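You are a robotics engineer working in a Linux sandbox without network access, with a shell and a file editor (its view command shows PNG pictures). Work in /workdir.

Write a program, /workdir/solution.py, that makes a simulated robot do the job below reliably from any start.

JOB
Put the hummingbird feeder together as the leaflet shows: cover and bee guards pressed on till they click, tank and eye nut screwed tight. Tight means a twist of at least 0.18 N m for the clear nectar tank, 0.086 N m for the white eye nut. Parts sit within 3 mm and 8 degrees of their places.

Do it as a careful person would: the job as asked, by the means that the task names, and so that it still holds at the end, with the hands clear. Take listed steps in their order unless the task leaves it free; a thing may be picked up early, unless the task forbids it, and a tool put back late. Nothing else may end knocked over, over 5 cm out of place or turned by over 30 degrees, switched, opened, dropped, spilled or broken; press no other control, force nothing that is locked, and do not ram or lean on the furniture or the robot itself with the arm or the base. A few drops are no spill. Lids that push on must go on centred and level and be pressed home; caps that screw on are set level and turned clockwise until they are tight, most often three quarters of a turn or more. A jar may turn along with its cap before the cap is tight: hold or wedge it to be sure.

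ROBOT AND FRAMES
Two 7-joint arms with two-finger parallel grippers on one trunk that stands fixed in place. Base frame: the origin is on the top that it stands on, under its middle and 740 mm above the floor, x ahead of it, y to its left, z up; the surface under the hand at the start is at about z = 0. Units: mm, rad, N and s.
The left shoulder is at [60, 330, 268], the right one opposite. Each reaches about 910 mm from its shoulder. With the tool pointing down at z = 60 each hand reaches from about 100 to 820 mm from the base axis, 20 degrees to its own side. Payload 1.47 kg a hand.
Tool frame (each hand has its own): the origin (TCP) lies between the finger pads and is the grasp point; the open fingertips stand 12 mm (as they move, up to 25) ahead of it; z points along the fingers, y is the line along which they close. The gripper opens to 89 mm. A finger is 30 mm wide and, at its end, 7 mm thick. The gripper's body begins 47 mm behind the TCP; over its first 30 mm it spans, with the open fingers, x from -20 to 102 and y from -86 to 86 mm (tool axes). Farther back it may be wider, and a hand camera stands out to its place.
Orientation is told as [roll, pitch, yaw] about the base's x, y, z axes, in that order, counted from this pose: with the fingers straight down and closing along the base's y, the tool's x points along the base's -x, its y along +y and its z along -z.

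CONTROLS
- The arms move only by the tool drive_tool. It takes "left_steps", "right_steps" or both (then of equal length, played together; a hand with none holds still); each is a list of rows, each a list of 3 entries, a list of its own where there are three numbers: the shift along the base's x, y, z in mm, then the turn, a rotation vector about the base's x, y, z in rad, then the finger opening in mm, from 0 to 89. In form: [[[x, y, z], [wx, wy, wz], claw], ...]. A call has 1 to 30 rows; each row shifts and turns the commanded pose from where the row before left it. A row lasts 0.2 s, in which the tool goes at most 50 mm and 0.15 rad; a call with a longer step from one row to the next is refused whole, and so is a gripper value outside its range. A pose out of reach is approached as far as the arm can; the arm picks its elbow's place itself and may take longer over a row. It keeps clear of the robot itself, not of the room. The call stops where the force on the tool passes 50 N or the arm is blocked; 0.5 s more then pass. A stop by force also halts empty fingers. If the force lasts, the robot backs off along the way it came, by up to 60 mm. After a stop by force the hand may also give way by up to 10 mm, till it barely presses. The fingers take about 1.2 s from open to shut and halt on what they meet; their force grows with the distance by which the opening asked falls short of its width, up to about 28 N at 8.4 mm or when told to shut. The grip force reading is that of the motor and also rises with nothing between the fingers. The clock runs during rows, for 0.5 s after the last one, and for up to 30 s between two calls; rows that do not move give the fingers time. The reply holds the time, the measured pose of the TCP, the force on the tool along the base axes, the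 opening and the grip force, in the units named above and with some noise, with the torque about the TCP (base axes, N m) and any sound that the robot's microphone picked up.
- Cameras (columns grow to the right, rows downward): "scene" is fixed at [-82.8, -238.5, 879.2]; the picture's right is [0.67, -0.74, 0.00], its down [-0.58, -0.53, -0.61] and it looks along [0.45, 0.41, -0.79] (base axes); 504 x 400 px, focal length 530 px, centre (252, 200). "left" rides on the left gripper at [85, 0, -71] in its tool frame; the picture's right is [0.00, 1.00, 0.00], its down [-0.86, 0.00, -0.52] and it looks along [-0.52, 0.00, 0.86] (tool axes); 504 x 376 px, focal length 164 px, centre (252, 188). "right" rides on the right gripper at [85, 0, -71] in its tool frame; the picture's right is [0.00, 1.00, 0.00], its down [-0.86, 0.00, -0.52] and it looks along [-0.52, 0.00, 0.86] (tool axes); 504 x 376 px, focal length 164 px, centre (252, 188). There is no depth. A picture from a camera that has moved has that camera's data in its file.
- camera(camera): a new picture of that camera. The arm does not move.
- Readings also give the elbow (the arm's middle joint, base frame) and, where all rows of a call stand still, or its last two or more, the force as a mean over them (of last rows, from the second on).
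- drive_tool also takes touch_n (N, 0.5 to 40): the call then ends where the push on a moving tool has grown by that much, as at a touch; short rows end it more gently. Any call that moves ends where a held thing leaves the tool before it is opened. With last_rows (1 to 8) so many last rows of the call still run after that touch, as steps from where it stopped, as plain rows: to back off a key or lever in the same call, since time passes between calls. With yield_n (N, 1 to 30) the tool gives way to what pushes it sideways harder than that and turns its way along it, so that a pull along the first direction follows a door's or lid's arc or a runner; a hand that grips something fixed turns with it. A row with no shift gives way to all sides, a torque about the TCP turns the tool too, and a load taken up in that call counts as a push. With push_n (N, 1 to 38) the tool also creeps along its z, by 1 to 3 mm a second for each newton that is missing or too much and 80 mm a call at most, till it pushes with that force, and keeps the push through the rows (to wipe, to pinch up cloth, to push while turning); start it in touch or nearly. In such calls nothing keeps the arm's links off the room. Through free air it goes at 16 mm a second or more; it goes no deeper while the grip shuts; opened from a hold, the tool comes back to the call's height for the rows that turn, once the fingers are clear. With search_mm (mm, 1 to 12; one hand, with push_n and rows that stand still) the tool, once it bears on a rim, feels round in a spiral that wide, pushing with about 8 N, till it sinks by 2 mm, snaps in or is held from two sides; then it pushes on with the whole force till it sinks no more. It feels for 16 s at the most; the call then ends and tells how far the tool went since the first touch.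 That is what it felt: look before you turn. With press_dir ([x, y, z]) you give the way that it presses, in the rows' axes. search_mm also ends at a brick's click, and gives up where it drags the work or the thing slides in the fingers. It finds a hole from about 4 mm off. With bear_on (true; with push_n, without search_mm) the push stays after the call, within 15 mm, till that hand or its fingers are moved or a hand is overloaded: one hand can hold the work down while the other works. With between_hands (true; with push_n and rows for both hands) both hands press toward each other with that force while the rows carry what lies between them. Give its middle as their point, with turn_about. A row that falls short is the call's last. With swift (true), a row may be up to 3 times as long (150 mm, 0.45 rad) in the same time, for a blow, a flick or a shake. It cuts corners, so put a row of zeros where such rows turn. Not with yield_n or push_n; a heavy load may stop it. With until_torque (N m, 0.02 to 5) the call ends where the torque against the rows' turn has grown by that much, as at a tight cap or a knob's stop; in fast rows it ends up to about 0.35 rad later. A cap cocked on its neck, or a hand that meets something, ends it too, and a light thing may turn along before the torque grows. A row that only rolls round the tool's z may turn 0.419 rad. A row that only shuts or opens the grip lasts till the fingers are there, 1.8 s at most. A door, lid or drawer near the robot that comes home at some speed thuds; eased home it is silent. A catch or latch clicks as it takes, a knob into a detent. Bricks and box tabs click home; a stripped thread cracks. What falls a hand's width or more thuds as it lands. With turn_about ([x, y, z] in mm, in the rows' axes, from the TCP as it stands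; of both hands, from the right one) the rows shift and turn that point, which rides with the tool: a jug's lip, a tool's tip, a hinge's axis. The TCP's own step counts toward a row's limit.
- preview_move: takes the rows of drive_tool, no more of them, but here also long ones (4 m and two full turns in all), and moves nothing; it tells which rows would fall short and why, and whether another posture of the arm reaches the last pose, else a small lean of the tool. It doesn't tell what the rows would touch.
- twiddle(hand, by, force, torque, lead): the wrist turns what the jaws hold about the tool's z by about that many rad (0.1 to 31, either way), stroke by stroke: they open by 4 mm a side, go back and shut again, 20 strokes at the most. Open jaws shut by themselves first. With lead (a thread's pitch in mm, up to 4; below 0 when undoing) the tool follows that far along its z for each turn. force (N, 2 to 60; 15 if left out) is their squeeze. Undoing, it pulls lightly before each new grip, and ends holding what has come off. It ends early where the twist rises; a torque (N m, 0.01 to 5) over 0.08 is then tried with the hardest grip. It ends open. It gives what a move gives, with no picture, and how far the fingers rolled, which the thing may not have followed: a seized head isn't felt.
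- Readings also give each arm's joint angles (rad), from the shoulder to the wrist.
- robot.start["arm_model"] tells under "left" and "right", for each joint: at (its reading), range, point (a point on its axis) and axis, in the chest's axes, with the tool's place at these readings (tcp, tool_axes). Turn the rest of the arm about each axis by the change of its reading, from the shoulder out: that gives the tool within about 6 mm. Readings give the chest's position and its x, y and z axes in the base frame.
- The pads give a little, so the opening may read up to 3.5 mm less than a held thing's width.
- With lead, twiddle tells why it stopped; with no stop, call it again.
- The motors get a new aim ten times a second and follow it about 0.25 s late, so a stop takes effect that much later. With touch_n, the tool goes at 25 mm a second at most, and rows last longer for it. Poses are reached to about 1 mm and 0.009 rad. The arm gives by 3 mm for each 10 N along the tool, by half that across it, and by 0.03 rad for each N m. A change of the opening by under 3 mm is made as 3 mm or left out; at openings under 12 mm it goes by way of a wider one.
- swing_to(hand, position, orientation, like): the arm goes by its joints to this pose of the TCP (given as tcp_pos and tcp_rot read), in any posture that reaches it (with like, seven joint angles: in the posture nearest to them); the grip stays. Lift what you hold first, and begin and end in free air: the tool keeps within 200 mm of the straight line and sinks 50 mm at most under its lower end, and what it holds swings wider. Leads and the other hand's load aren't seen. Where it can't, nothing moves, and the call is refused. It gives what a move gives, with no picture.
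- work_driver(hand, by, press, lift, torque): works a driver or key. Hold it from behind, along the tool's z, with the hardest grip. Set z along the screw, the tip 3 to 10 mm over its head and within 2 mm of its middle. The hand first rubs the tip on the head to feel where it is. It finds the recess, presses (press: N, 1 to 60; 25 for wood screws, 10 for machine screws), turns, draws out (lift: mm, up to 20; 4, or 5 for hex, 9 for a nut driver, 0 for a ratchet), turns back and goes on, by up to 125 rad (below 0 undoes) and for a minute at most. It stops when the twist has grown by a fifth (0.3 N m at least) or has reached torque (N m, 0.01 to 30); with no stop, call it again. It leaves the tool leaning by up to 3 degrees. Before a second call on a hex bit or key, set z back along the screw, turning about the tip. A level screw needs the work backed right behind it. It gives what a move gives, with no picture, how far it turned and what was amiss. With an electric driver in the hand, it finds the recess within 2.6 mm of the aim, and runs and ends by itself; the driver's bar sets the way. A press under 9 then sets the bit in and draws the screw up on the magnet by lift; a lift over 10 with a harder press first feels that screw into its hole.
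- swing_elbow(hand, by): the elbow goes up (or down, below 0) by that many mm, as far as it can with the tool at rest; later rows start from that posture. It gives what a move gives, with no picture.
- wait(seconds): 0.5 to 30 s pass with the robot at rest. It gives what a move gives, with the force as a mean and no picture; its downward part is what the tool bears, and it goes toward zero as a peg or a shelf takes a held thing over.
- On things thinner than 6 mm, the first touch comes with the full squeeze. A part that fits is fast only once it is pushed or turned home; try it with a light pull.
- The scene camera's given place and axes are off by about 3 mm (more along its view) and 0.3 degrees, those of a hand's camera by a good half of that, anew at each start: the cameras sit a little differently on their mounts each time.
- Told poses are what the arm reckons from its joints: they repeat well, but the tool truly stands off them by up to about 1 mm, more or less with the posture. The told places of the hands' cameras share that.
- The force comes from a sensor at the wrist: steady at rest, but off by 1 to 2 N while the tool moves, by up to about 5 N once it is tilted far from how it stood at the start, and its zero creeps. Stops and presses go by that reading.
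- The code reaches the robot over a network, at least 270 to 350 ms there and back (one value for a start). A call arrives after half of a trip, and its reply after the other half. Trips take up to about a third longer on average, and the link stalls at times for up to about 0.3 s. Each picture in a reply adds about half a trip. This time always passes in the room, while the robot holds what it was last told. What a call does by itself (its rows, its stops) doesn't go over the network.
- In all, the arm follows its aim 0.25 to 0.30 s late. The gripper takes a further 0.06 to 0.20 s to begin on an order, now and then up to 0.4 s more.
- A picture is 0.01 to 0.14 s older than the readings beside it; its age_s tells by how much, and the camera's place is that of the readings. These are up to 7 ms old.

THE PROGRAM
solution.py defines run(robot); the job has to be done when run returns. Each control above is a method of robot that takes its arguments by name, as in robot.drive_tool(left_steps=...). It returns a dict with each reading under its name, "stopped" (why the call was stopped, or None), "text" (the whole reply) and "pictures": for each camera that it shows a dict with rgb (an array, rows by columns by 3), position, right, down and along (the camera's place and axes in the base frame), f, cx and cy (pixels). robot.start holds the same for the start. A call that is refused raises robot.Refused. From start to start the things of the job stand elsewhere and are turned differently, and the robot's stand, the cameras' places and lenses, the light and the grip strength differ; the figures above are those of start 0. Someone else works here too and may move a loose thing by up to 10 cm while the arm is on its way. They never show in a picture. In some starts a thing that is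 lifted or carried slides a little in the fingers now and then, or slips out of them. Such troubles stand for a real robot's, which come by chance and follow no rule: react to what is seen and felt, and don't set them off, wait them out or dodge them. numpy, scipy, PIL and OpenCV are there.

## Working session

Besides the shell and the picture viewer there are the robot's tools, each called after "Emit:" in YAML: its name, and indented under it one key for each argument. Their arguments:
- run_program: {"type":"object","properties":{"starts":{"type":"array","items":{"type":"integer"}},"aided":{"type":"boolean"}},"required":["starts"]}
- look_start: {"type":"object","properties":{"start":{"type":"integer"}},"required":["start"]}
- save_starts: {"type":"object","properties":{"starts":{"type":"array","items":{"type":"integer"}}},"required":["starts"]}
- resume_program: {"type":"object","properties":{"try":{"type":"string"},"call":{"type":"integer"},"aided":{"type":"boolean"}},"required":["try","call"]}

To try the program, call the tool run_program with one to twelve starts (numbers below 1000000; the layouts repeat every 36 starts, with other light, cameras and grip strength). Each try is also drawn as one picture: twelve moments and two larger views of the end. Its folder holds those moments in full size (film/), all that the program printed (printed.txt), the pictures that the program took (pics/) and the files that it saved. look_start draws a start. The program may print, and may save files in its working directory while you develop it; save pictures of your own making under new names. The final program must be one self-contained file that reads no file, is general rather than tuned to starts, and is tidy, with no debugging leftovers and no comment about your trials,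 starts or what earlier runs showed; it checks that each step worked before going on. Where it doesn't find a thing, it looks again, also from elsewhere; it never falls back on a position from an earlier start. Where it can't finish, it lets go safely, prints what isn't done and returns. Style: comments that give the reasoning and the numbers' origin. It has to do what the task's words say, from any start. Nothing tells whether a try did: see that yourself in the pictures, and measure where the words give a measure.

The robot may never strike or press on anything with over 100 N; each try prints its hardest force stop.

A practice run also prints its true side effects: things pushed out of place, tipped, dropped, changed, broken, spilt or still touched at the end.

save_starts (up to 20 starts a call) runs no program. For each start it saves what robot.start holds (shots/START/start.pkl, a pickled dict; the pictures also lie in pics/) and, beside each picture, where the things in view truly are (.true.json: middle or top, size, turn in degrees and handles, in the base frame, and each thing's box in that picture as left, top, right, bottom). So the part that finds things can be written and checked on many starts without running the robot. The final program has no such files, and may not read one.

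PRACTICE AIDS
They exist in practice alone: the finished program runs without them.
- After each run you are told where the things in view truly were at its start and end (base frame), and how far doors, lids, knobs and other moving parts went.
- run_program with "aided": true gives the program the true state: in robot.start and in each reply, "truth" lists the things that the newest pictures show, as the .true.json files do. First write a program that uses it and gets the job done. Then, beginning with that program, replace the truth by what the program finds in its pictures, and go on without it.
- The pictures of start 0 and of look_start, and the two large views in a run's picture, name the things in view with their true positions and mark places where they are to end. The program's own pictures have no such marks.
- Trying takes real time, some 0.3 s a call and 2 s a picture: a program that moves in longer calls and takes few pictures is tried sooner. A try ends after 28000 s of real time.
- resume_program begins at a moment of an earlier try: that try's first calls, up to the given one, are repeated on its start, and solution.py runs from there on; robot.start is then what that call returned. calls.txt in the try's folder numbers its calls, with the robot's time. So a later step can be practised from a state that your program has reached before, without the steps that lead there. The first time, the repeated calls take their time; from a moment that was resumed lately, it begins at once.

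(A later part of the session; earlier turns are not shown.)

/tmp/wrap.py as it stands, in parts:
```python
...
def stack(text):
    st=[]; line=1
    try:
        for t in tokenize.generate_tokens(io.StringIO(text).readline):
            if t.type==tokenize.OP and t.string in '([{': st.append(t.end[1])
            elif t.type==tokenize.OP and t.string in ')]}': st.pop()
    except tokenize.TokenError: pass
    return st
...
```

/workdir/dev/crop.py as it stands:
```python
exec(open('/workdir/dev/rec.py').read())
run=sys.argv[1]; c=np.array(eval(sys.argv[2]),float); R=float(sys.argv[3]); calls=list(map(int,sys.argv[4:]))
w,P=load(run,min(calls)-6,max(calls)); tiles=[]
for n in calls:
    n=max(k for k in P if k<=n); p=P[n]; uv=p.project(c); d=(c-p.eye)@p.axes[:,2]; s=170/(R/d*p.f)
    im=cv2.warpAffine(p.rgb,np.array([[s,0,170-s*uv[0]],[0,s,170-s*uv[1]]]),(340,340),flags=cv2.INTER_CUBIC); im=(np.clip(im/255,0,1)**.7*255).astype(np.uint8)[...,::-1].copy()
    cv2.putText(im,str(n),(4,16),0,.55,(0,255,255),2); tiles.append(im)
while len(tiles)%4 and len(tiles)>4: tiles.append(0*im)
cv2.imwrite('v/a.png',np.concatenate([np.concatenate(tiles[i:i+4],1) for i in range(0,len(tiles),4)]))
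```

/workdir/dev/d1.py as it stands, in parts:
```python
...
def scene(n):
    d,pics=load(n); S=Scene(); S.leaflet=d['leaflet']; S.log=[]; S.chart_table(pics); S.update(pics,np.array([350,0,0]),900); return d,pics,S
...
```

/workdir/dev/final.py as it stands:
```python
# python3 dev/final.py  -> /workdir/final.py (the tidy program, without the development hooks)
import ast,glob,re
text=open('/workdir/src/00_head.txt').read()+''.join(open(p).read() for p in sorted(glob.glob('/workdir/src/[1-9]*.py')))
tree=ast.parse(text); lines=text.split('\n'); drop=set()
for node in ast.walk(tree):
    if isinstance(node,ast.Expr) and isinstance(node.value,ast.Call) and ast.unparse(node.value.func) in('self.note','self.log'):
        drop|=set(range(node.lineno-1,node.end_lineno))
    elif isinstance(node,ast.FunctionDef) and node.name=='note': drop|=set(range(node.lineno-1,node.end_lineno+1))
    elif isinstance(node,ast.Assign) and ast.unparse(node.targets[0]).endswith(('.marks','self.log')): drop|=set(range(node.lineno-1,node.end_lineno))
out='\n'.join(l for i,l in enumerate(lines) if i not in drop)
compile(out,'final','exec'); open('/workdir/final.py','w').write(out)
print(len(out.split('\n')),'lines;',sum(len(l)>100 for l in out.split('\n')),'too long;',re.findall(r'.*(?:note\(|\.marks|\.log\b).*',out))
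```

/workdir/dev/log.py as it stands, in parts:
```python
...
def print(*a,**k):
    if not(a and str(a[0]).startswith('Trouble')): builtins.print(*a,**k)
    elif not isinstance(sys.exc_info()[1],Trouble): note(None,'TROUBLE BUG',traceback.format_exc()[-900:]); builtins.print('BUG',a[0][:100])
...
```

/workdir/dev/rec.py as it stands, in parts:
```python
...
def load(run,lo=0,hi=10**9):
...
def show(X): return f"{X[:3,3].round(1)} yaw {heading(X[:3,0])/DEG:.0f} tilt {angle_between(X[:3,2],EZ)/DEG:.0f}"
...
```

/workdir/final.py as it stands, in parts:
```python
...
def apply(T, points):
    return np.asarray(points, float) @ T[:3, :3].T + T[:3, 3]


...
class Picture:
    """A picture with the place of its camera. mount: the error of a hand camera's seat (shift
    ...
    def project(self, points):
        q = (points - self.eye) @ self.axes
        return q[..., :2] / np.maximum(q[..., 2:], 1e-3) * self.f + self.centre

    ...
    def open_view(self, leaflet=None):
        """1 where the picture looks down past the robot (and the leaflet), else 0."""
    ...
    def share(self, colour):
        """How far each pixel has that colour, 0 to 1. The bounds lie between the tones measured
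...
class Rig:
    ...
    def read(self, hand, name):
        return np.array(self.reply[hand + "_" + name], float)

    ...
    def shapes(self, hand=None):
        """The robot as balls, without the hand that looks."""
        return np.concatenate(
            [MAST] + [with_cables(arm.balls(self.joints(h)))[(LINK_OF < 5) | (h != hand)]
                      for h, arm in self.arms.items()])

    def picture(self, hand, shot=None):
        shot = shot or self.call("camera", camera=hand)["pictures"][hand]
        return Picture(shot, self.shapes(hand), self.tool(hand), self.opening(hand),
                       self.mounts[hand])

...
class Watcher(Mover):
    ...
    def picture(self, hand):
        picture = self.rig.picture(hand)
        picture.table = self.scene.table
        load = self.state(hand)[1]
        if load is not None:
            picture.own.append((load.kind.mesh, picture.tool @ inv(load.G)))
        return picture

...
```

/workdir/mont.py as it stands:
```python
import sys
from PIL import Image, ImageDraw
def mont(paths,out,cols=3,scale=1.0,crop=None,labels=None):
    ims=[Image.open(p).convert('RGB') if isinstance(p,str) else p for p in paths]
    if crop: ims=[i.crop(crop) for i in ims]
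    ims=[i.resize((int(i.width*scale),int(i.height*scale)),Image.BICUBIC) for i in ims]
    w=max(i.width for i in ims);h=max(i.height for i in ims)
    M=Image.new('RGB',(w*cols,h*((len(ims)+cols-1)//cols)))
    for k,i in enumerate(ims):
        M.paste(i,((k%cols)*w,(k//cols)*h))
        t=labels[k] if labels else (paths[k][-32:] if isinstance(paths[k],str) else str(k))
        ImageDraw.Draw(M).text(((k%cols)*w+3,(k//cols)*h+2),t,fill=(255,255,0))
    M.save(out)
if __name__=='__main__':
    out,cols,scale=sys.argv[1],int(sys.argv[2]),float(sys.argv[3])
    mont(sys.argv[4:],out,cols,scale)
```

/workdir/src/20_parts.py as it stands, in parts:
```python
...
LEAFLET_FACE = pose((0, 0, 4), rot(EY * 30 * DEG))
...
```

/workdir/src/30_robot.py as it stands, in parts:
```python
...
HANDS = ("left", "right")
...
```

View /workdir/runs/045_start63/film.png

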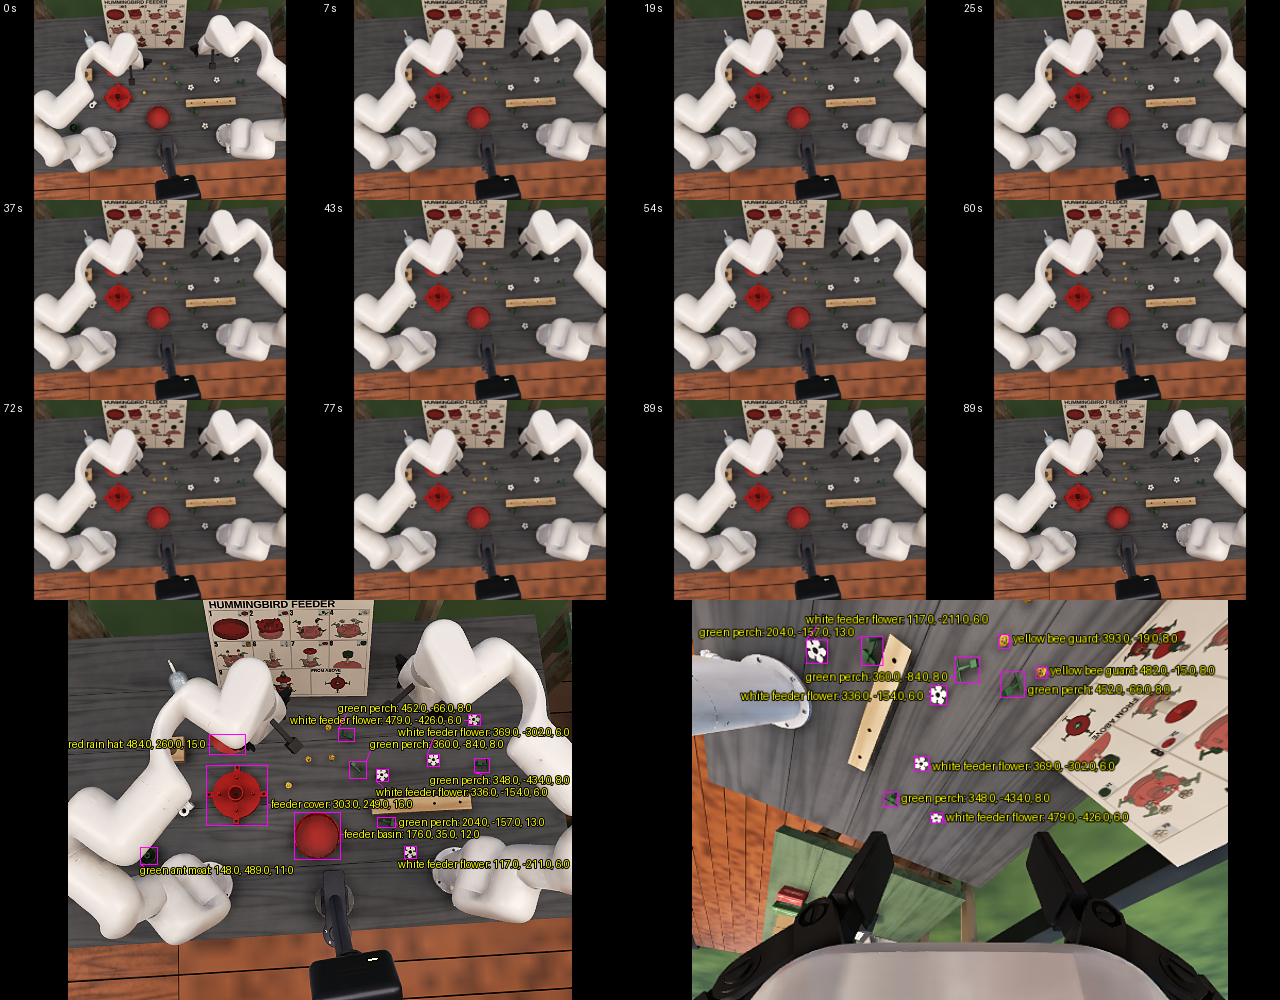

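```bash
cd /workdir && cat dev/rec.py; ls dev; ls shots | head -80 | tr '\n' ' '; python3 - <<'EOF'
import pickle,sys
sys.path.insert(0,'/workdir')
import numpy as np, cv2, json
import final as F
rec=pickle.load(open('runs/045_start63/record.pkl','rb'))
print(type(rec), rec.keys() if isinstance(rec,dict) else len(rec))
EOF
```

```text
# load(run) -> rig, {call: Picture}
import os,glob,pickle,types,time,sys
os.environ['OMP_NUM_THREADS']='1'
for f in sorted(glob.glob('/workdir/src/*.py')): exec(compile(open(f).read(),f,'exec'))
np.set_printoptions(precision=2,suppress=True,linewidth=170)
def unpack(r):
    r=dict(r); r['pictures']={k:dict(v,rgb=cv2.imdecode(v['rgb'],1)) for k,v in r['pictures'].items()}; return r
def load(run,lo=0,hi=10**9):
    f=open(f'/workdir/runs/{run}/record.pkl','rb'); w=Watcher(types.SimpleNamespace(start=unpack(pickle.load(f)))); rig=w.rig; n=0; P={}
    w.find_leaflet()
    while n<hi:
        try: c,r=pickle.load(f)
        except EOFError: break
        n+=1
        if isinstance(r,str): continue
        rig.reply.update({k:v for k,v in r.items() if k!='pictures'})
        if c=='camera' and n>=lo:
            (h,s),=unpack(r)['pictures'].items(); P[n]=rig.picture(h,s) if h!='scene' else Picture(s,rig.shapes())
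    return w,P
def show(X): return f"{X[:3,3].round(1)} yaw {heading(X[:3,0])/DEG:.0f} tilt {angle_between(X[:3,2],EZ)/DEG:.0f}"
def overlay(pics,items,path='v/a.png',size=300,zoom=1.3):
    tiles=[]; h=size//2
    for p in pics:
        kind,X=items[0]; c=p.project(apply(X,kind.middle)); d=(apply(X,kind.middle)-p.eye)@p.axes[:,2]; s=h/(max(kind.radius,22)/d*p.f*zoom)
        M=np.array([[s,0,h-s*c[0]],[0,s,h-s*c[1]]]); im=cv2.warpAffine(p.rgb,M,(size,size),flags=cv2.INTER_CUBIC); im=(np.clip(im/255,0,1)**.7*255).astype(np.uint8)
        for kind,X in items:
            _,uv,_,o=model_edges(kind,X,p,[],kind.creases)
            for (u,v),oo in zip(uv*s+M[:,2],o):
                if 0<=u<size-1 and 0<=v<size-1: im[int(v+.5),int(u+.5)]=(0,255,255) if oo else (255,0,255)
        tiles.append(im)
    im=np.concatenate(tiles,1)[...,::-1]
    if path: cv2.imwrite(path,im)
    return im
def brief(S): return ' '.join(f"{t.kind.name.split()[-1][:3]}{t.kind.lie_of(t.X)[0]}:{t.rating:.2f}" for t in S.things)
again.py
against.py
all.sh
base0.py
c1.py
c2.py
cases.py
crop.py
crops.py
d1.py
d2.py
d3.py
e1.py
e2.py
e3.py
e4.py
e5.py
ed.py
ends.py
f1.py
final.py
foot.py
g1.py
g2.py
g3.py
g4.py
g5.py
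g6.py
guards.pkl
guards_fit.pkl
l.sh
lf.py
lib.py
lies.py
log.py
m1.pkl
m1.py
m2.py
m3.py
measure.py
nutfit.py
p1.py
p2.py
perchstat.py
r1.py
rec.py
replay.py
s.py
s1.py
self1.py
self2.py
self3.py
self4.py
shapes.py
sim.py
st.py
t1.py
t2.py
t3.py
t4.py
t5.py
t6.py
t7.py
tab.py
txt.py
x0.py
x1.py
x2.py
x3.py
x4.py
x5.py
x_foot.py
x_self.py
0 1 10 11 12 13 14 15 16 17 18 19 2 20 21 22 23 24 25 26 27 28 29 3 30 31 32 33 34 35 36 37 38 39 4 5 6 7 8 9 <class 'dict'> dict_keys(['stopped', 'text', 'clock', 'left_tcp_pos', 'left_tcp_rot', 'left_contact_force', 'left_ft_torque', 'left_opening', 'left_finger_force', 'left_joint angles', 'left_elbow', 'right_tcp_pos', 'right_tcp_rot', 'right_contact_force', 'right_ft_torque', 'right_opening', 'right_finger_force', 'right_joint angles', 'right_elbow', 'chest position', 'chest axes', 'pictures', 'arm_model'])
```

```bash
cd /workdir && cat dev/lf.py; cat shots/27/pics/000_scene.true.json 2>/dev/null | head -c 600; ls shots/27 shots/27/pics; python3 - <<'EOF'
exec(open('/workdir/dev/rec.py').read())
w,P=load('045_start63',0,0)
print(show(w.scene.leaflet))
rig=w.rig; shots=rig.robot.start['pictures']
pics=[rig.picture(h,shots[h]) for h in HANDS]+[Picture(shots['scene'],rig.shapes())]
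rows=[]
for p in pics:
    im=p.rgb.astype(np.uint8).copy()
    c=p.project(apply(w.scene.leaflet@LEAFLET_FACE,[(0,-210,0),(0,210,0),(0,210,298),(0,-210,298)]))
    cv2.polylines(im,[np.clip(c,-3000,3000).astype(np.int32)],True,(0,255,255),1)
    m=np.stack([p.share('paper'),p.share('table'),p.open_view()],-1)*255
    rows.append(np.concatenate([im[:376],m.astype(np.uint8)[:376]],0))
cv2.imwrite('v/a.png',np.concatenate(rows,1)[...,::-1])
EOF
```

```text
import pickle,sys
sys.path.insert(0,'/workdir')
from mont import mont
from PIL import Image
S=pickle.load(open('runs/004_start0/shots.pkl','rb'))
print([(s['tag'],s['position']) for s in S])
mont([Image.fromarray(s['rgb']) for s in S],'v/a.png',3,1.0)
{"time_s": 0.0, "things": [{"name": "feeder basin", "centre": [176.0, 35.0, 12.0], "size": [124.0, 124.0, 24.0], "yaw": 110.0, "tilt": 0, "foot_top_z": [0.0, 24.0], "box": [271, 215, 284, 232]}, {"name": "green perch", "centre": [348.0, -434.0, 8.0], "size": [42.0, 40.0, 26.0], "yaw": -93.0, "tilt": 21, "foot_top_z": [-12.0, 27.0]}, {"name": "white feeder flower", "centre": [336.0, -154.0, 6.0], "size": [32.0, 33.0, 11.0], "yaw": -31.0, "tilt": 0, "foot_top_z": [0.0, 11.0], "box": [259, 203, 268, 208]}, {"name": "green perch", "centre": [360.0, -84.0, 8.0], "size": [42.0, 40.0, 26.0], "yaw": -shots/27:
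pics
start.pkl

shots/27/pics:
000_left.json
000_left.png
000_left.true.json
000_right.json
000_right.png
000_right.true.json
000_scene.json
000_scene.png
000_scene.true.json
[ 261.3 -326.4    0.2] yaw 179 tilt 0
```

View /workdir/v/a.png

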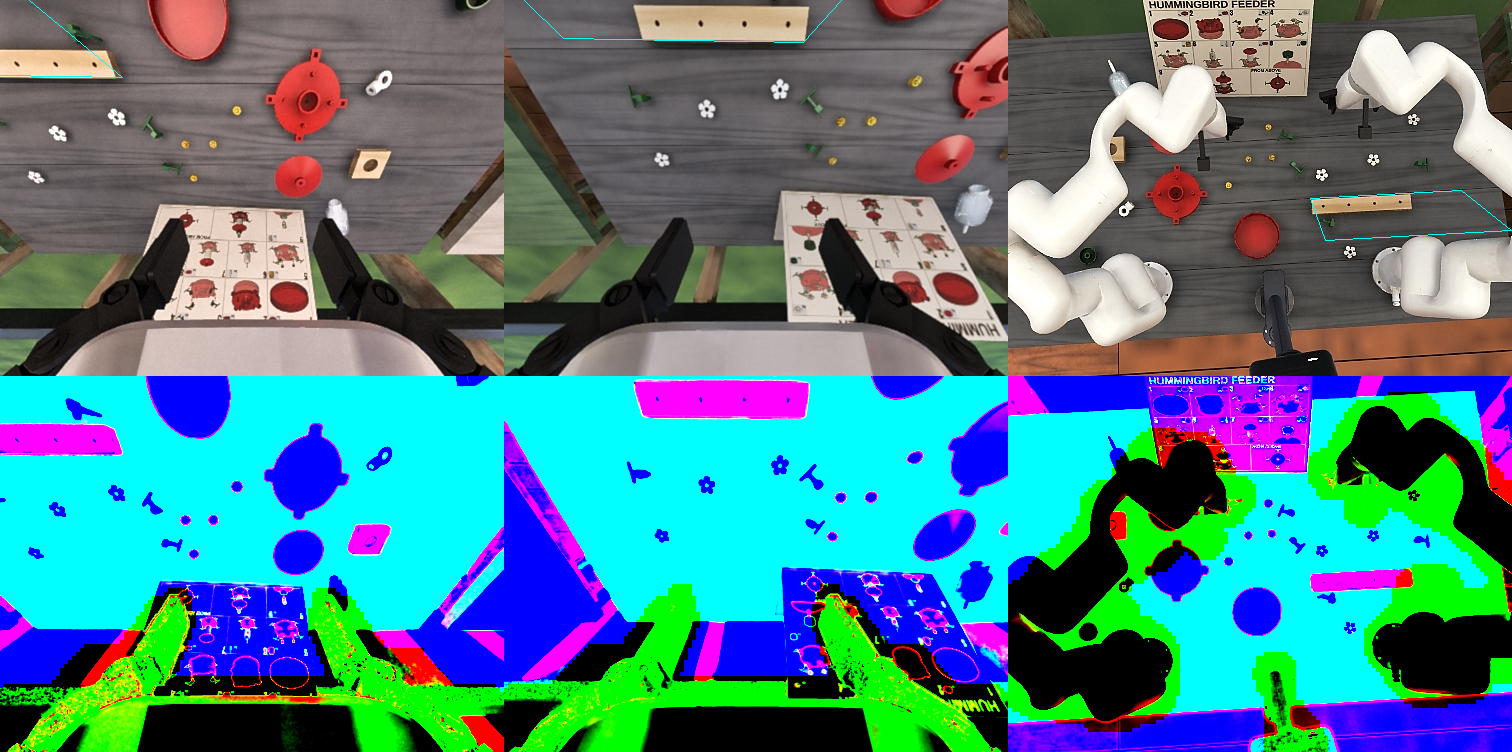

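Emit:
save_starts:
  starts: [1000,1001,1002,1003,1004,1005,1006,1007,1008,1009,1010,1011,1012,1013,1014,1015,1016,1017,1018,1019]

```text
shots/1000: start.pkl, pics/000_scene.true.json, pics/000_right.true.json, pics/000_left.true.json
shots/1001: start.pkl, pics/000_scene.true.json, pics/000_right.true.json, pics/000_left.true.json
shots/1002: start.pkl, pics/000_scene.true.json, pics/000_right.true.json, pics/000_left.true.json
shots/1003: start.pkl, pics/000_scene.true.json, pics/000_right.true.json, pics/000_left.true.json
shots/1004: start.pkl, pics/000_scene.true.json, pics/000_right.true.json, pics/000_left.true.json
shots/1005: start.pkl, pics/000_scene.true.json, pics/000_right.true.json, pics/000_left.true.json
shots/1006: start.pkl, pics/000_scene.true.json, pics/000_right.true.json, pics/000_left.true.json
shots/1007: start.pkl, pics/000_scene.true.json, pics/000_right.true.json, pics/000_left.true.json
shots/1008: start.pkl, pics/000_scene.true.json, pics/000_right.true.json, pics/000_left.true.json
shots/1009: start.pkl, pics/000_scene.true.json, pics/000_right.true.json, pics/000_left.true.json
shots/1010: start.pkl, pics/000_scene.true.json, pics/000_right.true.json, pics/000_left.true.json
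shots/1011: start.pkl, pics/000_scene.true.json, pics/000_right.true.json, pics/000_left.true.json
shots/1012: start.pkl, pics/000_scene.true.json, pics/000_right.true.json, pics/000_left.true.json
shots/1013: start.pkl, pics/000_scene.true.json, pics/000_right.true.json, pics/000_left.true.json
shots/1014: start.pkl, pics/000_scene.true.json, pics/000_right.true.json, pics/000_left.true.json
shots/1015: start.pkl, pics/000_scene.true.json, pics/000_right.true.json, pics/000_left.true.json
shots/1016: start.pkl, pics/000_scene.true.json, pics/000_right.true.json, pics/000_left.true.json
shots/1017: start.pkl, pics/000_scene.true.json, pics/000_right.true.json, pics/000_left.true.json
shots/1018: start.pkl, pics/000_scene.true.json, pics/000_right.true.json, pics/000_left.true.json
shots/1019: start.pkl, pics/000_scene.true.json, pics/000_right.true.json, pics/000_left.true.json
```

```bash
cd /workdir; cut -c1-330 runs/045_start54/notes.txt | sed -n 1,140p
```

```text
#52 74s survey [] blo0:0.53 bar0:0.80 cov0:0.82 hat0:0.75 bas0:0.75 flo0:0.78 flo0:0.70 nut1:0.68 tan1:0.68 flo0:0.57 flo0:0.73 per0:0.67 moa0:0.66 per0:0.54 per0:0.48 gua0:0.62 gua0:0.62 gua0:0.75 gua0:0.49 per2:0.59
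#52 74s ===== cover try 1
#52 77s plan cover [264.7 333.9   0.6] yaw 20.6 tilt 0.4 left Seat cost 1.30 w 42.0 lean 7>8 to [374. 129.  17.]
#67 91s mount left [ 1.46  1.33 -5.51  2.14 -0.16 -1.92] 0.87 5 [374.1 130.5  -0.3] yaw 0.5 tilt 0.1
#67 92s plan cover [264.7 333.9   0.6] yaw 20.6 tilt 0.4 left Seat cost 1.00 w 42.0 lean 7>8 to [374. 129.  17.]
#73 99s inspect cover True [265.2 333.2   0.3] yaw 20.9 tilt 0.2  20
#73 99s plan cover [265.2 333.2   0.3] yaw 20.9 tilt 0.2 left Seat cost 1.08 w 42.0 lean 7>8 to [375. 132.  17.]
#85 115s held cover [0.55 0.17 0.39] [-0.   -0.07  0.13] moved 0.89 found 0.88 0.92
#91 129s touch cover [ 0.19 -0.38  0.95]
#92 131s press 15 [ 0.9 -0.5 -0.5] [-3.3  2.4 14.5] []
#93 134s press 22 [ 0.8 -0.2 -1.5] [-2.4  3.2 20.3] ['snap']
#100 142s feeder covered basin [374.1 130.4  16. ] yaw 170.1 tilt 0.0 0.99 turn 0.00 0.99 [374.1 130.4  16. ] yaw 170.1 tilt 0.0
#100 143s ===== perch try 1
#100 144s plan perch [255.1  97.6  11.7] yaw 160.1 tilt 19.7 right Seat cost 1.49 w 13.0 lean 20>0 to [387. 204.  28.]
#121 171s mount right [-0.67 -0.41  1.28  0.04 -0.85  0.62] 0.96 5 [374.1 129.8  16.1] yaw 170.0 tilt 0.1
#121 171s plan perch [255.1  97.6  11.7] yaw 160.1 tilt 19.7 right Seat cost 0.99 w 13.0 lean 20>0 to [387. 204.  28.]
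#127 177s inspect perch True [255.9  97.3  11.7] yaw 160.6 tilt 19.4  19
#127 177s plan perch [255.9  97.3  11.7] yaw 160.6 tilt 19.4 right Seat cost 0.99 w 13.0 lean 19>0 to [387. 204.  28.]
#139 193s held perch [-1.36 -0.36  1.47] [ 0.2  -1.61  0.01] moved 0.65 found 0.74 0.83
#139 193s feeder covered basin [374.2 129.8  16. ] yaw 170.0 tilt 0.0 0.96 turn 0.00 0.96 [374.2 129.8  16. ] yaw 170.0 tilt 0.0
#143 204s touch perch [0.31 0.56 0.07]
#150 210s feeder covered basin [373.5 129.7  16. ] yaw 169.8 tilt 0.0 0.91 turn 0.00 0.91 [373.5 129.7  16. ] yaw 169.8 tilt 0.0
#150 210s seated perch 0.99 0.61
#150 210s ===== perch try 1
#150 211s plan perch [521.3  78.1  11.8] yaw -131.7 tilt 20.2 right Seat cost 1.03 w 13.0 lean 20>0 to [360.  56.  28.]
#155 216s inspect perch True [522.   77.7  12.1] yaw -131.7 tilt 20.6  19
#155 217s plan perch [522.   77.7  12.1] yaw -131.7 tilt 20.6 right Seat cost 1.04 w 13.0 lean 21>0 to [360.  56.  28.]
#168 230s held perch [-1.17 -0.84  1.84] [-0.09 -0.89  0.66] moved 1.24 found 0.55 0.68
#168 230s feeder covered basin [373.4 129.8  16. ] yaw 169.8 tilt 0.0 0.90 turn 0.00 0.90 [373.4 129.8  16. ] yaw 169.8 tilt 0.0
#175 243s touch perch [1.12 0.34 0.74]
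#181 248s feeder covered basin [373.7 130.8  16. ] yaw 170.2 tilt 0.0 0.89 turn 0.00 0.89 [373.7 130.8  16. ] yaw 170.2 tilt 0.0
#181 248s seated perch 0.98 0.50
#181 248s ===== perch try 1
#181 249s plan perch [452.9 -65.3  12.1] yaw 29.1 tilt 20.7 right Seat cost 1.00 w 13.0 lean 21>0 to [448. 118.  28.]
#186 254s inspect perch True [452.8 -64.5  11.9] yaw 28.8 tilt 20.4  19
#186 254s plan perch [452.8 -64.5  11.9] yaw 28.8 tilt 20.4 right Seat cost 1.00 w 13.0 lean 20>0 to [448. 118.  28.]
#201 269s held perch [-0.51  0.51  1.32] [-0.29 -0.23  0.34] moved 0.91 found 0.70 0.80
#201 269s feeder covered basin [373.6 130.9  16. ] yaw 170.1 tilt 0.0 0.93 turn 0.00 0.93 [373.6 130.9  16. ] yaw 170.1 tilt 0.0
#208 283s touch perch [ 0.78 -0.28 -0.01]
#215 289s feeder covered basin [374.2 129.4  16. ] yaw 171.0 tilt 0.0 0.89 turn 0.00 0.89 [374.2 129.4  16. ] yaw 171.0 tilt 0.0
#215 289s seated perch 0.99 0.60
#215 289s ===== perch try 1
#215 292s plan perch [144.4 -83.    8.1] yaw 10.7 tilt 90.0 right Spot cost 5.03 w 5.2 lean 26>54 to [410. -90.  19.]
#221 304s inspect perch True [143.5 -84.2   9.1] yaw 10.7 tilt 89.6  19
#221 304s plan perch [143.5 -84.2   9.1] yaw 10.7 tilt 89.6 None
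#232 322s plan perch [144.  -84.4   8.4] yaw 11.7 tilt 85.1 None
#232 323s plan flower [ 127.4 -106.3    0. ] yaw 49.8 tilt 0.3 left Spot cost 0.51 w 32.4 lean 0>0 to [180. 740.   0.]
#237 332s inspect flower True [ 127.9 -105.9    0. ] yaw 49.9 tilt 0.1  19
#237 332s plan flower [ 127.9 -105.9    0. ] yaw 49.9 tilt 0.1 left Spot cost 0.56 w 32.4 lean 0>0 to [180. 740.   0.]
#252 355s held flower [-1.51 -0.    1.51] [ 0.21 -1.39  0.46] moved 0.23 found 0.80 0.80
#258 366s ===== perch try 2
#258 367s plan perch [144.  -84.4   8. ] yaw 4.6 tilt 93.3 None
#264 375s plan perch [144.6 -84.5  10. ] yaw 8.5 tilt 90.1 None
#276 404s PUSH perch left [116.1 -94.2  27.2] yaw -165.0 tilt 162.8 [24.15  6.47  0.  ]
#281 415s ===== perch try 3
#319 452s survey [] blo0:0.53 bar0:0.72 hat0:0.75 flo0:0.64 flo0:0.65 nut1:0.57 tan1:0.56 flo0:0.69 moa0:0.66 gua0:0.62 gua0:0.62 gua0:0.73 gua0:0.71 per0:0.00 per0:0.00 per0:0.00 flo0:0.75 per2:0.57
#319 456s plan perch [160.1 -71.9   8.1] yaw -171.3 tilt 89.0 left Spot cost 4.71 w 5.2 lean 25>54 to [410. -70.  18.]
#327 470s inspect perch True [156.  -74.1   6.7] yaw 122.7 tilt 91.5  20
#327 471s plan perch [156.  -74.1   6.7] yaw 122.7 tilt 91.5 None
#332 478s plan perch [156.2 -74.5   6.5] yaw 78.7 tilt 90.8 None
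#332 487s TROUBLE there is no way to take the perch
#332 487s ===== perch try 4
#332 487s plan perch [156.2 -74.5   6.5] yaw 78.7 tilt 90.8 None
#338 503s plan perch [156.3 -74.1   6.3] yaw -167.9 tilt 90.0 None
#347 521s PUSH perch left [136.8 -44.1  27.2] yaw 105.0 tilt 162.8 [ 18.12 -67.61   0.  ]
#361 547s ===== perch try 5
#398 582s survey [] blo0:0.53 hat0:0.75 flo0:0.64 flo0:0.65 nut1:0.57 tan1:0.56 flo0:0.69 moa0:0.66 gua0:0.62 gua0:0.62 gua0:0.73 gua0:0.71 per0:0.00 per0:0.00 per0:0.00 flo0:0.75 bar0:0.51 per3:0.45
#398 589s plan perch [ 174.8 -137.9    8.2] yaw -155.0 tilt 90.3 right Spot cost 4.60 w 5.2 lean 26>54 to [250. -50.  18.]
#404 605s inspect perch False [ 174.8 -137.9    8.2] yaw -155.0 tilt 90.3  18
#443 647s survey [] blo0:0.53 hat0:0.75 flo0:0.64 flo0:0.65 nut1:0.57 tan1:0.56 flo0:0.69 moa0:0.66 gua0:0.62 gua0:0.62 gua0:0.73 gua0:0.71 per0:0.00 per0:0.00 per0:0.00 flo0:0.75 bar0:0.51 per2:0.42
#443 652s plan perch [ 171.6 -136.9    8.1] yaw -159.1 tilt 89.5 left Spot cost 4.71 w 5.2 lean 25>54 to [410. -70.  18.]
#451 672s inspect perch False [ 171.6 -136.9    8.1] yaw -159.1 tilt 89.5  18
#489 710s survey [] blo0:0.53 hat0:0.75 flo0:0.64 flo0:0.65 nut1:0.57 tan1:0.56 flo0:0.69 moa0:0.66 gua0:0.62 gua0:0.62 gua0:0.73 gua0:0.71 per0:0.00 per0:0.00 per0:0.00 flo0:0.75 bar0:0.51 per3:0.42
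#489 716s plan perch [ 174.9 -138.     8.2] yaw -155.9 tilt 90.4 right Spot cost 4.60 w 5.2 lean 26>54 to [250. -50.  18.]
#495 732s inspect perch False [ 174.9 -138.     8.2] yaw -155.9 tilt 90.4  18
#535 773s survey [] blo0:0.53 hat0:0.75 flo0:0.64 flo0:0.65 nut1:0.57 tan1:0.56 flo0:0.69 moa0:0.66 gua0:0.62 gua0:0.62 gua0:0.73 gua0:0.71 per0:0.00 per0:0.00 per0:0.00 flo0:0.75 bar0:0.51 per3:0.42
#535 779s plan perch [ 173.8 -139.3    8.2] yaw -156.9 tilt 90.4 right Spot cost 4.60 w 5.2 lean 26>54 to [250. -50.  18.]
#541 795s inspect perch False [ 173.8 -139.3    8.2] yaw -156.9 tilt 90.4  18
#580 832s survey [] blo0:0.53 hat0:0.75 flo0:0.64 flo0:0.65 nut1:0.57 tan1:0.56 flo0:0.69 moa0:0.66 gua0:0.62 gua0:0.62 gua0:0.73 gua0:0.71 per0:0.00 per0:0.00 per0:0.00 flo0:0.75 bar0:0.51 per3:0.46
#580 839s plan perch [ 174.6 -139.     8.2] yaw -157.1 tilt 90.3 right Spot cost 4.60 w 5.2 lean 25>54 to [250. -50.  18.]
#586 853s inspect perch False [ 174.6 -139.     8.2] yaw -157.1 tilt 90.3  18
#626 891s survey [] blo0:0.53 hat0:0.75 flo0:0.64 flo0:0.65 nut1:0.57 tan1:0.56 flo0:0.69 moa0:0.66 gua0:0.62 gua0:0.62 gua0:0.73 gua0:0.71 per0:0.00 per0:0.00 per0:0.00 flo0:0.75 bar0:0.51 per3:0.40
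#626 898s plan perch [ 174.9 -139.     8.2] yaw -158.0 tilt 90.5 right Spot cost 4.60 w 5.2 lean 26>54 to [250. -50.  18.]
#632 911s inspect perch False [ 174.9 -139.     8.2] yaw -158.0 tilt 90.5  18
#671 949s survey [] blo0:0.53 hat0:0.75 flo0:0.64 flo0:0.65 nut1:0.57 tan1:0.56 flo0:0.69 moa0:0.66 gua0:0.62 gua0:0.62 gua0:0.73 gua0:0.71 per0:0.00 per0:0.00 per0:0.00 flo0:0.75 bar0:0.51 per3:0.44
#671 955s plan perch [ 174.4 -141.3    8.2] yaw -161.4 tilt 90.3 right Spot cost 4.60 w 5.2 lean 26>54 to [250. -50.  18.]
#677 968s inspect perch False [ 174.4 -141.3    8.2] yaw -161.4 tilt 90.3  18
#716 1004s survey [] blo0:0.53 hat0:0.75 flo0:0.64 flo0:0.65 nut1:0.57 tan1:0.56 flo0:0.69 moa0:0.66 gua0:0.62 gua0:0.62 gua0:0.73 gua0:0.71 per0:0.00 per0:0.00 per0:0.00 flo0:0.75 bar0:0.51 per3:0.46
#716 1011s plan perch [ 174.5 -138.7    8.2] yaw -156.7 tilt 90.4 right Spot cost 4.60 w 5.2 lean 26>54 to [250. -50.  18.]
#722 1025s inspect perch False [ 174.5 -138.7    8.2] yaw -156.7 tilt 90.4  18
#722 1025s TROUBLE the perch could not be taken
#722 1025s ===== perch try 6
#762 1062s survey [] blo0:0.53 hat0:0.75 flo0:0.64 flo0:0.65 nut1:0.57 tan1:0.56 flo0:0.69 moa0:0.66 gua0:0.62 gua0:0.62 gua0:0.73 gua0:0.71 per0:0.00 per0:0.00 per0:0.00 flo0:0.75 bar0:0.51 per3:0.41
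#762 1068s plan perch [ 174.4 -139.2    8.2] yaw -157.5 tilt 90.3 right Spot cost 4.60 w 5.2 lean 26>54 to [250. -50.  18.]
#768 1083s inspect perch False [ 174.4 -139.2    8.2] yaw -157.5 tilt 90.3  18
#808 1126s survey [] blo0:0.53 hat0:0.75 flo0:0.64 flo0:0.65 nut1:0.57 tan1:0.56 flo0:0.69 moa0:0.66 gua0:0.62 gua0:0.62 gua0:0.73 gua0:0.71 per0:0.00 per0:0.00 per0:0.00 flo0:0.75 bar0:0.51 per3:0.41
#808 1132s plan perch [ 174.8 -138.3    8.2] yaw -155.1 tilt 90.4 right Spot cost 4.60 w 5.2 lean 26>54 to [250. -50.  18.]
#814 1143s inspect perch True [ 174.2 -140.4    7.1] yaw 96.6 tilt 93.2  19
#814 1143s plan perch [ 174.2 -140.4    7.1] yaw 96.6 tilt 93.2 None
#823 1159s plan perch [ 174.  -136.9    6.3] yaw -120.1 tilt 89.8 None
#832 1171s PUSH perch left [ 158.6 -102.7   26.3] yaw -165.0 tilt 180.0 [ 18.12 -67.61   0.  ]
#837 1182s ===== perch try 7
#885 1235s survey [] blo0:0.53 hat0:0.75 flo0:0.64 flo0:0.65 nut1:0.57 tan1:0.56 flo0:0.69 moa0:0.66 gua0:0.62 gua0:0.62 gua0:0.73 gua0:0.71 per0:0.00 per0:0.00 per0:0.00 flo0:0.75 bar0:0.51 per2:0.69
#885 1235s plan perch [ 190.5 -196.9    6.8] yaw 70.2 tilt 91.5 None
#891 1242s plan perch [ 190.9 -196.     6.5] yaw 105.8 tilt 90.6 None
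#901 1254s PUSH perch left [ 212.2 -220.6   27.2] yaw -60.0 tilt 162.8 [-35.    60.62   0.  ]
#906 1262s ===== perch try 8
#943 1298s survey [] blo0:0.53 hat0:0.75 flo0:0.64 flo0:0.65 nut1:0.57 tan1:0.56 flo0:0.69 moa0:0.66 gua0:0.62 gua0:0.62 gua0:0.73 gua0:0.71 per0:0.00 per0:0.00 per0:0.00 flo0:0.75 bar0:0.51 per5:0.48
#943 1299s plan perch [ 157.6 -137.2    7.6] yaw 33.8 tilt 69.4 left Spot cost 4.76 w 5.2 lean 20>54 to [332. -68.  18.]
#951 1312s inspect perch True [ 164.1 -137.4    6.5] yaw 178.3 tilt 89.9  19
#951 1312s plan perch [ 164.1 -137.4    6.5] yaw 178.3 tilt 89.9 None
#956 1318s plan perch [ 163.  -137.7    6.5] yaw 34.5 tilt 90.7 None
#964 1328s PUSH perch left [152.8 -93.1  26.3] yaw -165.0 tilt 180.0 [ 18.12 -67.61   0.  ]
#970 1337s ===== perch try 9
#970 1338s plan perch [ 180.9 -188.3    6.8] yaw 89.4 tilt 92.0 left Spot cost 9.34 w 13.0 lean 10>34 to [335. -73.  14.]
#975 1346s inspect perch True [ 180.2 -186.4    6.4] yaw 49.9 tilt 90.2  19
#975 1347s plan perch [ 180.2 -186.4    6.4] yaw 49.9 tilt 90.2 left Spot cost 9.20 w 13.0 lean 8>34 to [335. -73.  14.]
#994 1368s held perch [-1.81  0.06  1.34] [ 0.25  0.73 -0.06] moved 0.84 found 0.83 0.90
#1000 1379s ===== perch try 10
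#1000 1382s plan perch [335.5 -73.7  13.5] yaw -49.4 tilt 85.5 left Spot cost 5.57 w 5.2 lean 56>54 to [332. -68.  18.]
#1013 1402s inspect perch True [340.6 -74.7   7.6] yaw -51.7 tilt 69.9  19
#1013 1402s plan perch [340.6 -74.7   7.6] yaw -51.7 tilt 69.9 left Seat cost 3.88 w 5.2 lean 56>15 to [300. 141.  28.]
#1035 1432s held perch [-2.11 -0.53 -0.15] [ 1.16  0.2  -1.13] moved 2.06 found 0.61 0.89
#1035 1432s feeder covered basin [374.4 129.7  16. ] yaw 171.1 tilt 0.0 0.88 turn 0.00 0.88 [374.4 129.7  16. ] yaw 171.1 tilt 0.0
#1040 1444s pull 0.70
#1047 1450s held perch [-1.15 -0.32 -2.87] [ 2.49  0.1  -2.02] moved 3.94 found 0.47 0.88
#1047 1450s SLIP
#1047 1450s feeder covered basin [375.1 130.2  16. ] yaw 171.4 tilt 0.0 0.90 turn 0.00 0.90 [375.1 130.2  16. ] yaw 171.4 tilt 0.0
#1052 1462s pull -0.30
#1059 1474s held perch [ 0.11 -0.01 -2.62] [ 1.47  2.56 -0.61] moved 2.69 found 0.51 0.85
#1064 1481s ===== perch try 11
#1064 1482s plan perch [409.8 -69.8  14. ] yaw -44.5 tilt 13.8 left Seat cost 1.26 w 13.0 lean 14>0 to [301. 141.  28.]
#1069 1488s inspect perch True [414.5 -71.1  12.1] yaw -49.0 tilt 20.8  19
#1069 1488s plan perch [414.5 -71.1  12.1] yaw -49.0 tilt 20.8 left Seat cost 1.36 w 13.0 lean 21>0 to [301. 141.  28.]
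#1084 1506s held perch [-2.05 -0.82  1.61] [ 0.17 -4.38  0.4 ] moved 1.50 found 0.59 0.70
#1084 1506s feeder covered basin [374.9 127.8  16. ] yaw 170.2 tilt 0.0 0.97 turn 0.00 0.97 [374.9 127.8  16. ] yaw 170.2 tilt 0.0
#1087 1513s touch perch [0.62 0.25 0.66]
#1094 1520s feeder covered basin [375.4 127.8  16. ] yaw 170.2 tilt 0.0 0.87 turn 0.00 0.87 [375.4 127.8  16. ] yaw 170.2 tilt 0.0
#1094 1520s seated perch 1.00 0.54
#1094 1520s ===== flower try 1
```

```bash
cd /workdir && python3 dev/crop.py 045_start54 "(155,-85,12)" 60 219 221 230 232 262 264 325 327 && cp v/a.png v/b.png && python3 dev/crop.py 045_start54 "(172,-138,8)" 60 402 404 449 451 812 814 821 823; python3 -c "
import json
for t in json.load(open('shots/18/pics/000_scene.true.json'))['things']:
    if 'perch' in t['name']: print(t)"
```

```text
{'name': 'green perch', 'centre': [243.0, 102.0, 8.0], 'size': [42.0, 40.0, 26.0], 'yaw': 160.0, 'tilt': 21, 'foot_top_z': [-12.0, 27.0], 'box': [304, 243, 314, 261]}
{'name': 'green perch', 'centre': [513.0, 68.0, 8.0], 'size': [42.0, 40.0, 26.0], 'yaw': -132.0, 'tilt': 21, 'foot_top_z': [-12.0, 27.0], 'box': [318, 156, 333, 173]}
{'name': 'green perch', 'centre': [153.0, -82.0, 20.0], 'size': [42.0, 40.0, 26.0], 'yaw': 10.0, 'tilt': 90, 'foot_top_z': [-9.0, 49.0], 'box': [373, 275, 384, 294]}
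{'name': 'green perch', 'centre': [466.0, -57.0, 8.0], 'size': [42.0, 40.0, 26.0], 'yaw': 29.0, 'tilt': 21, 'foot_top_z': [-12.0, 27.0], 'box': [357, 173, 373, 188]}
```

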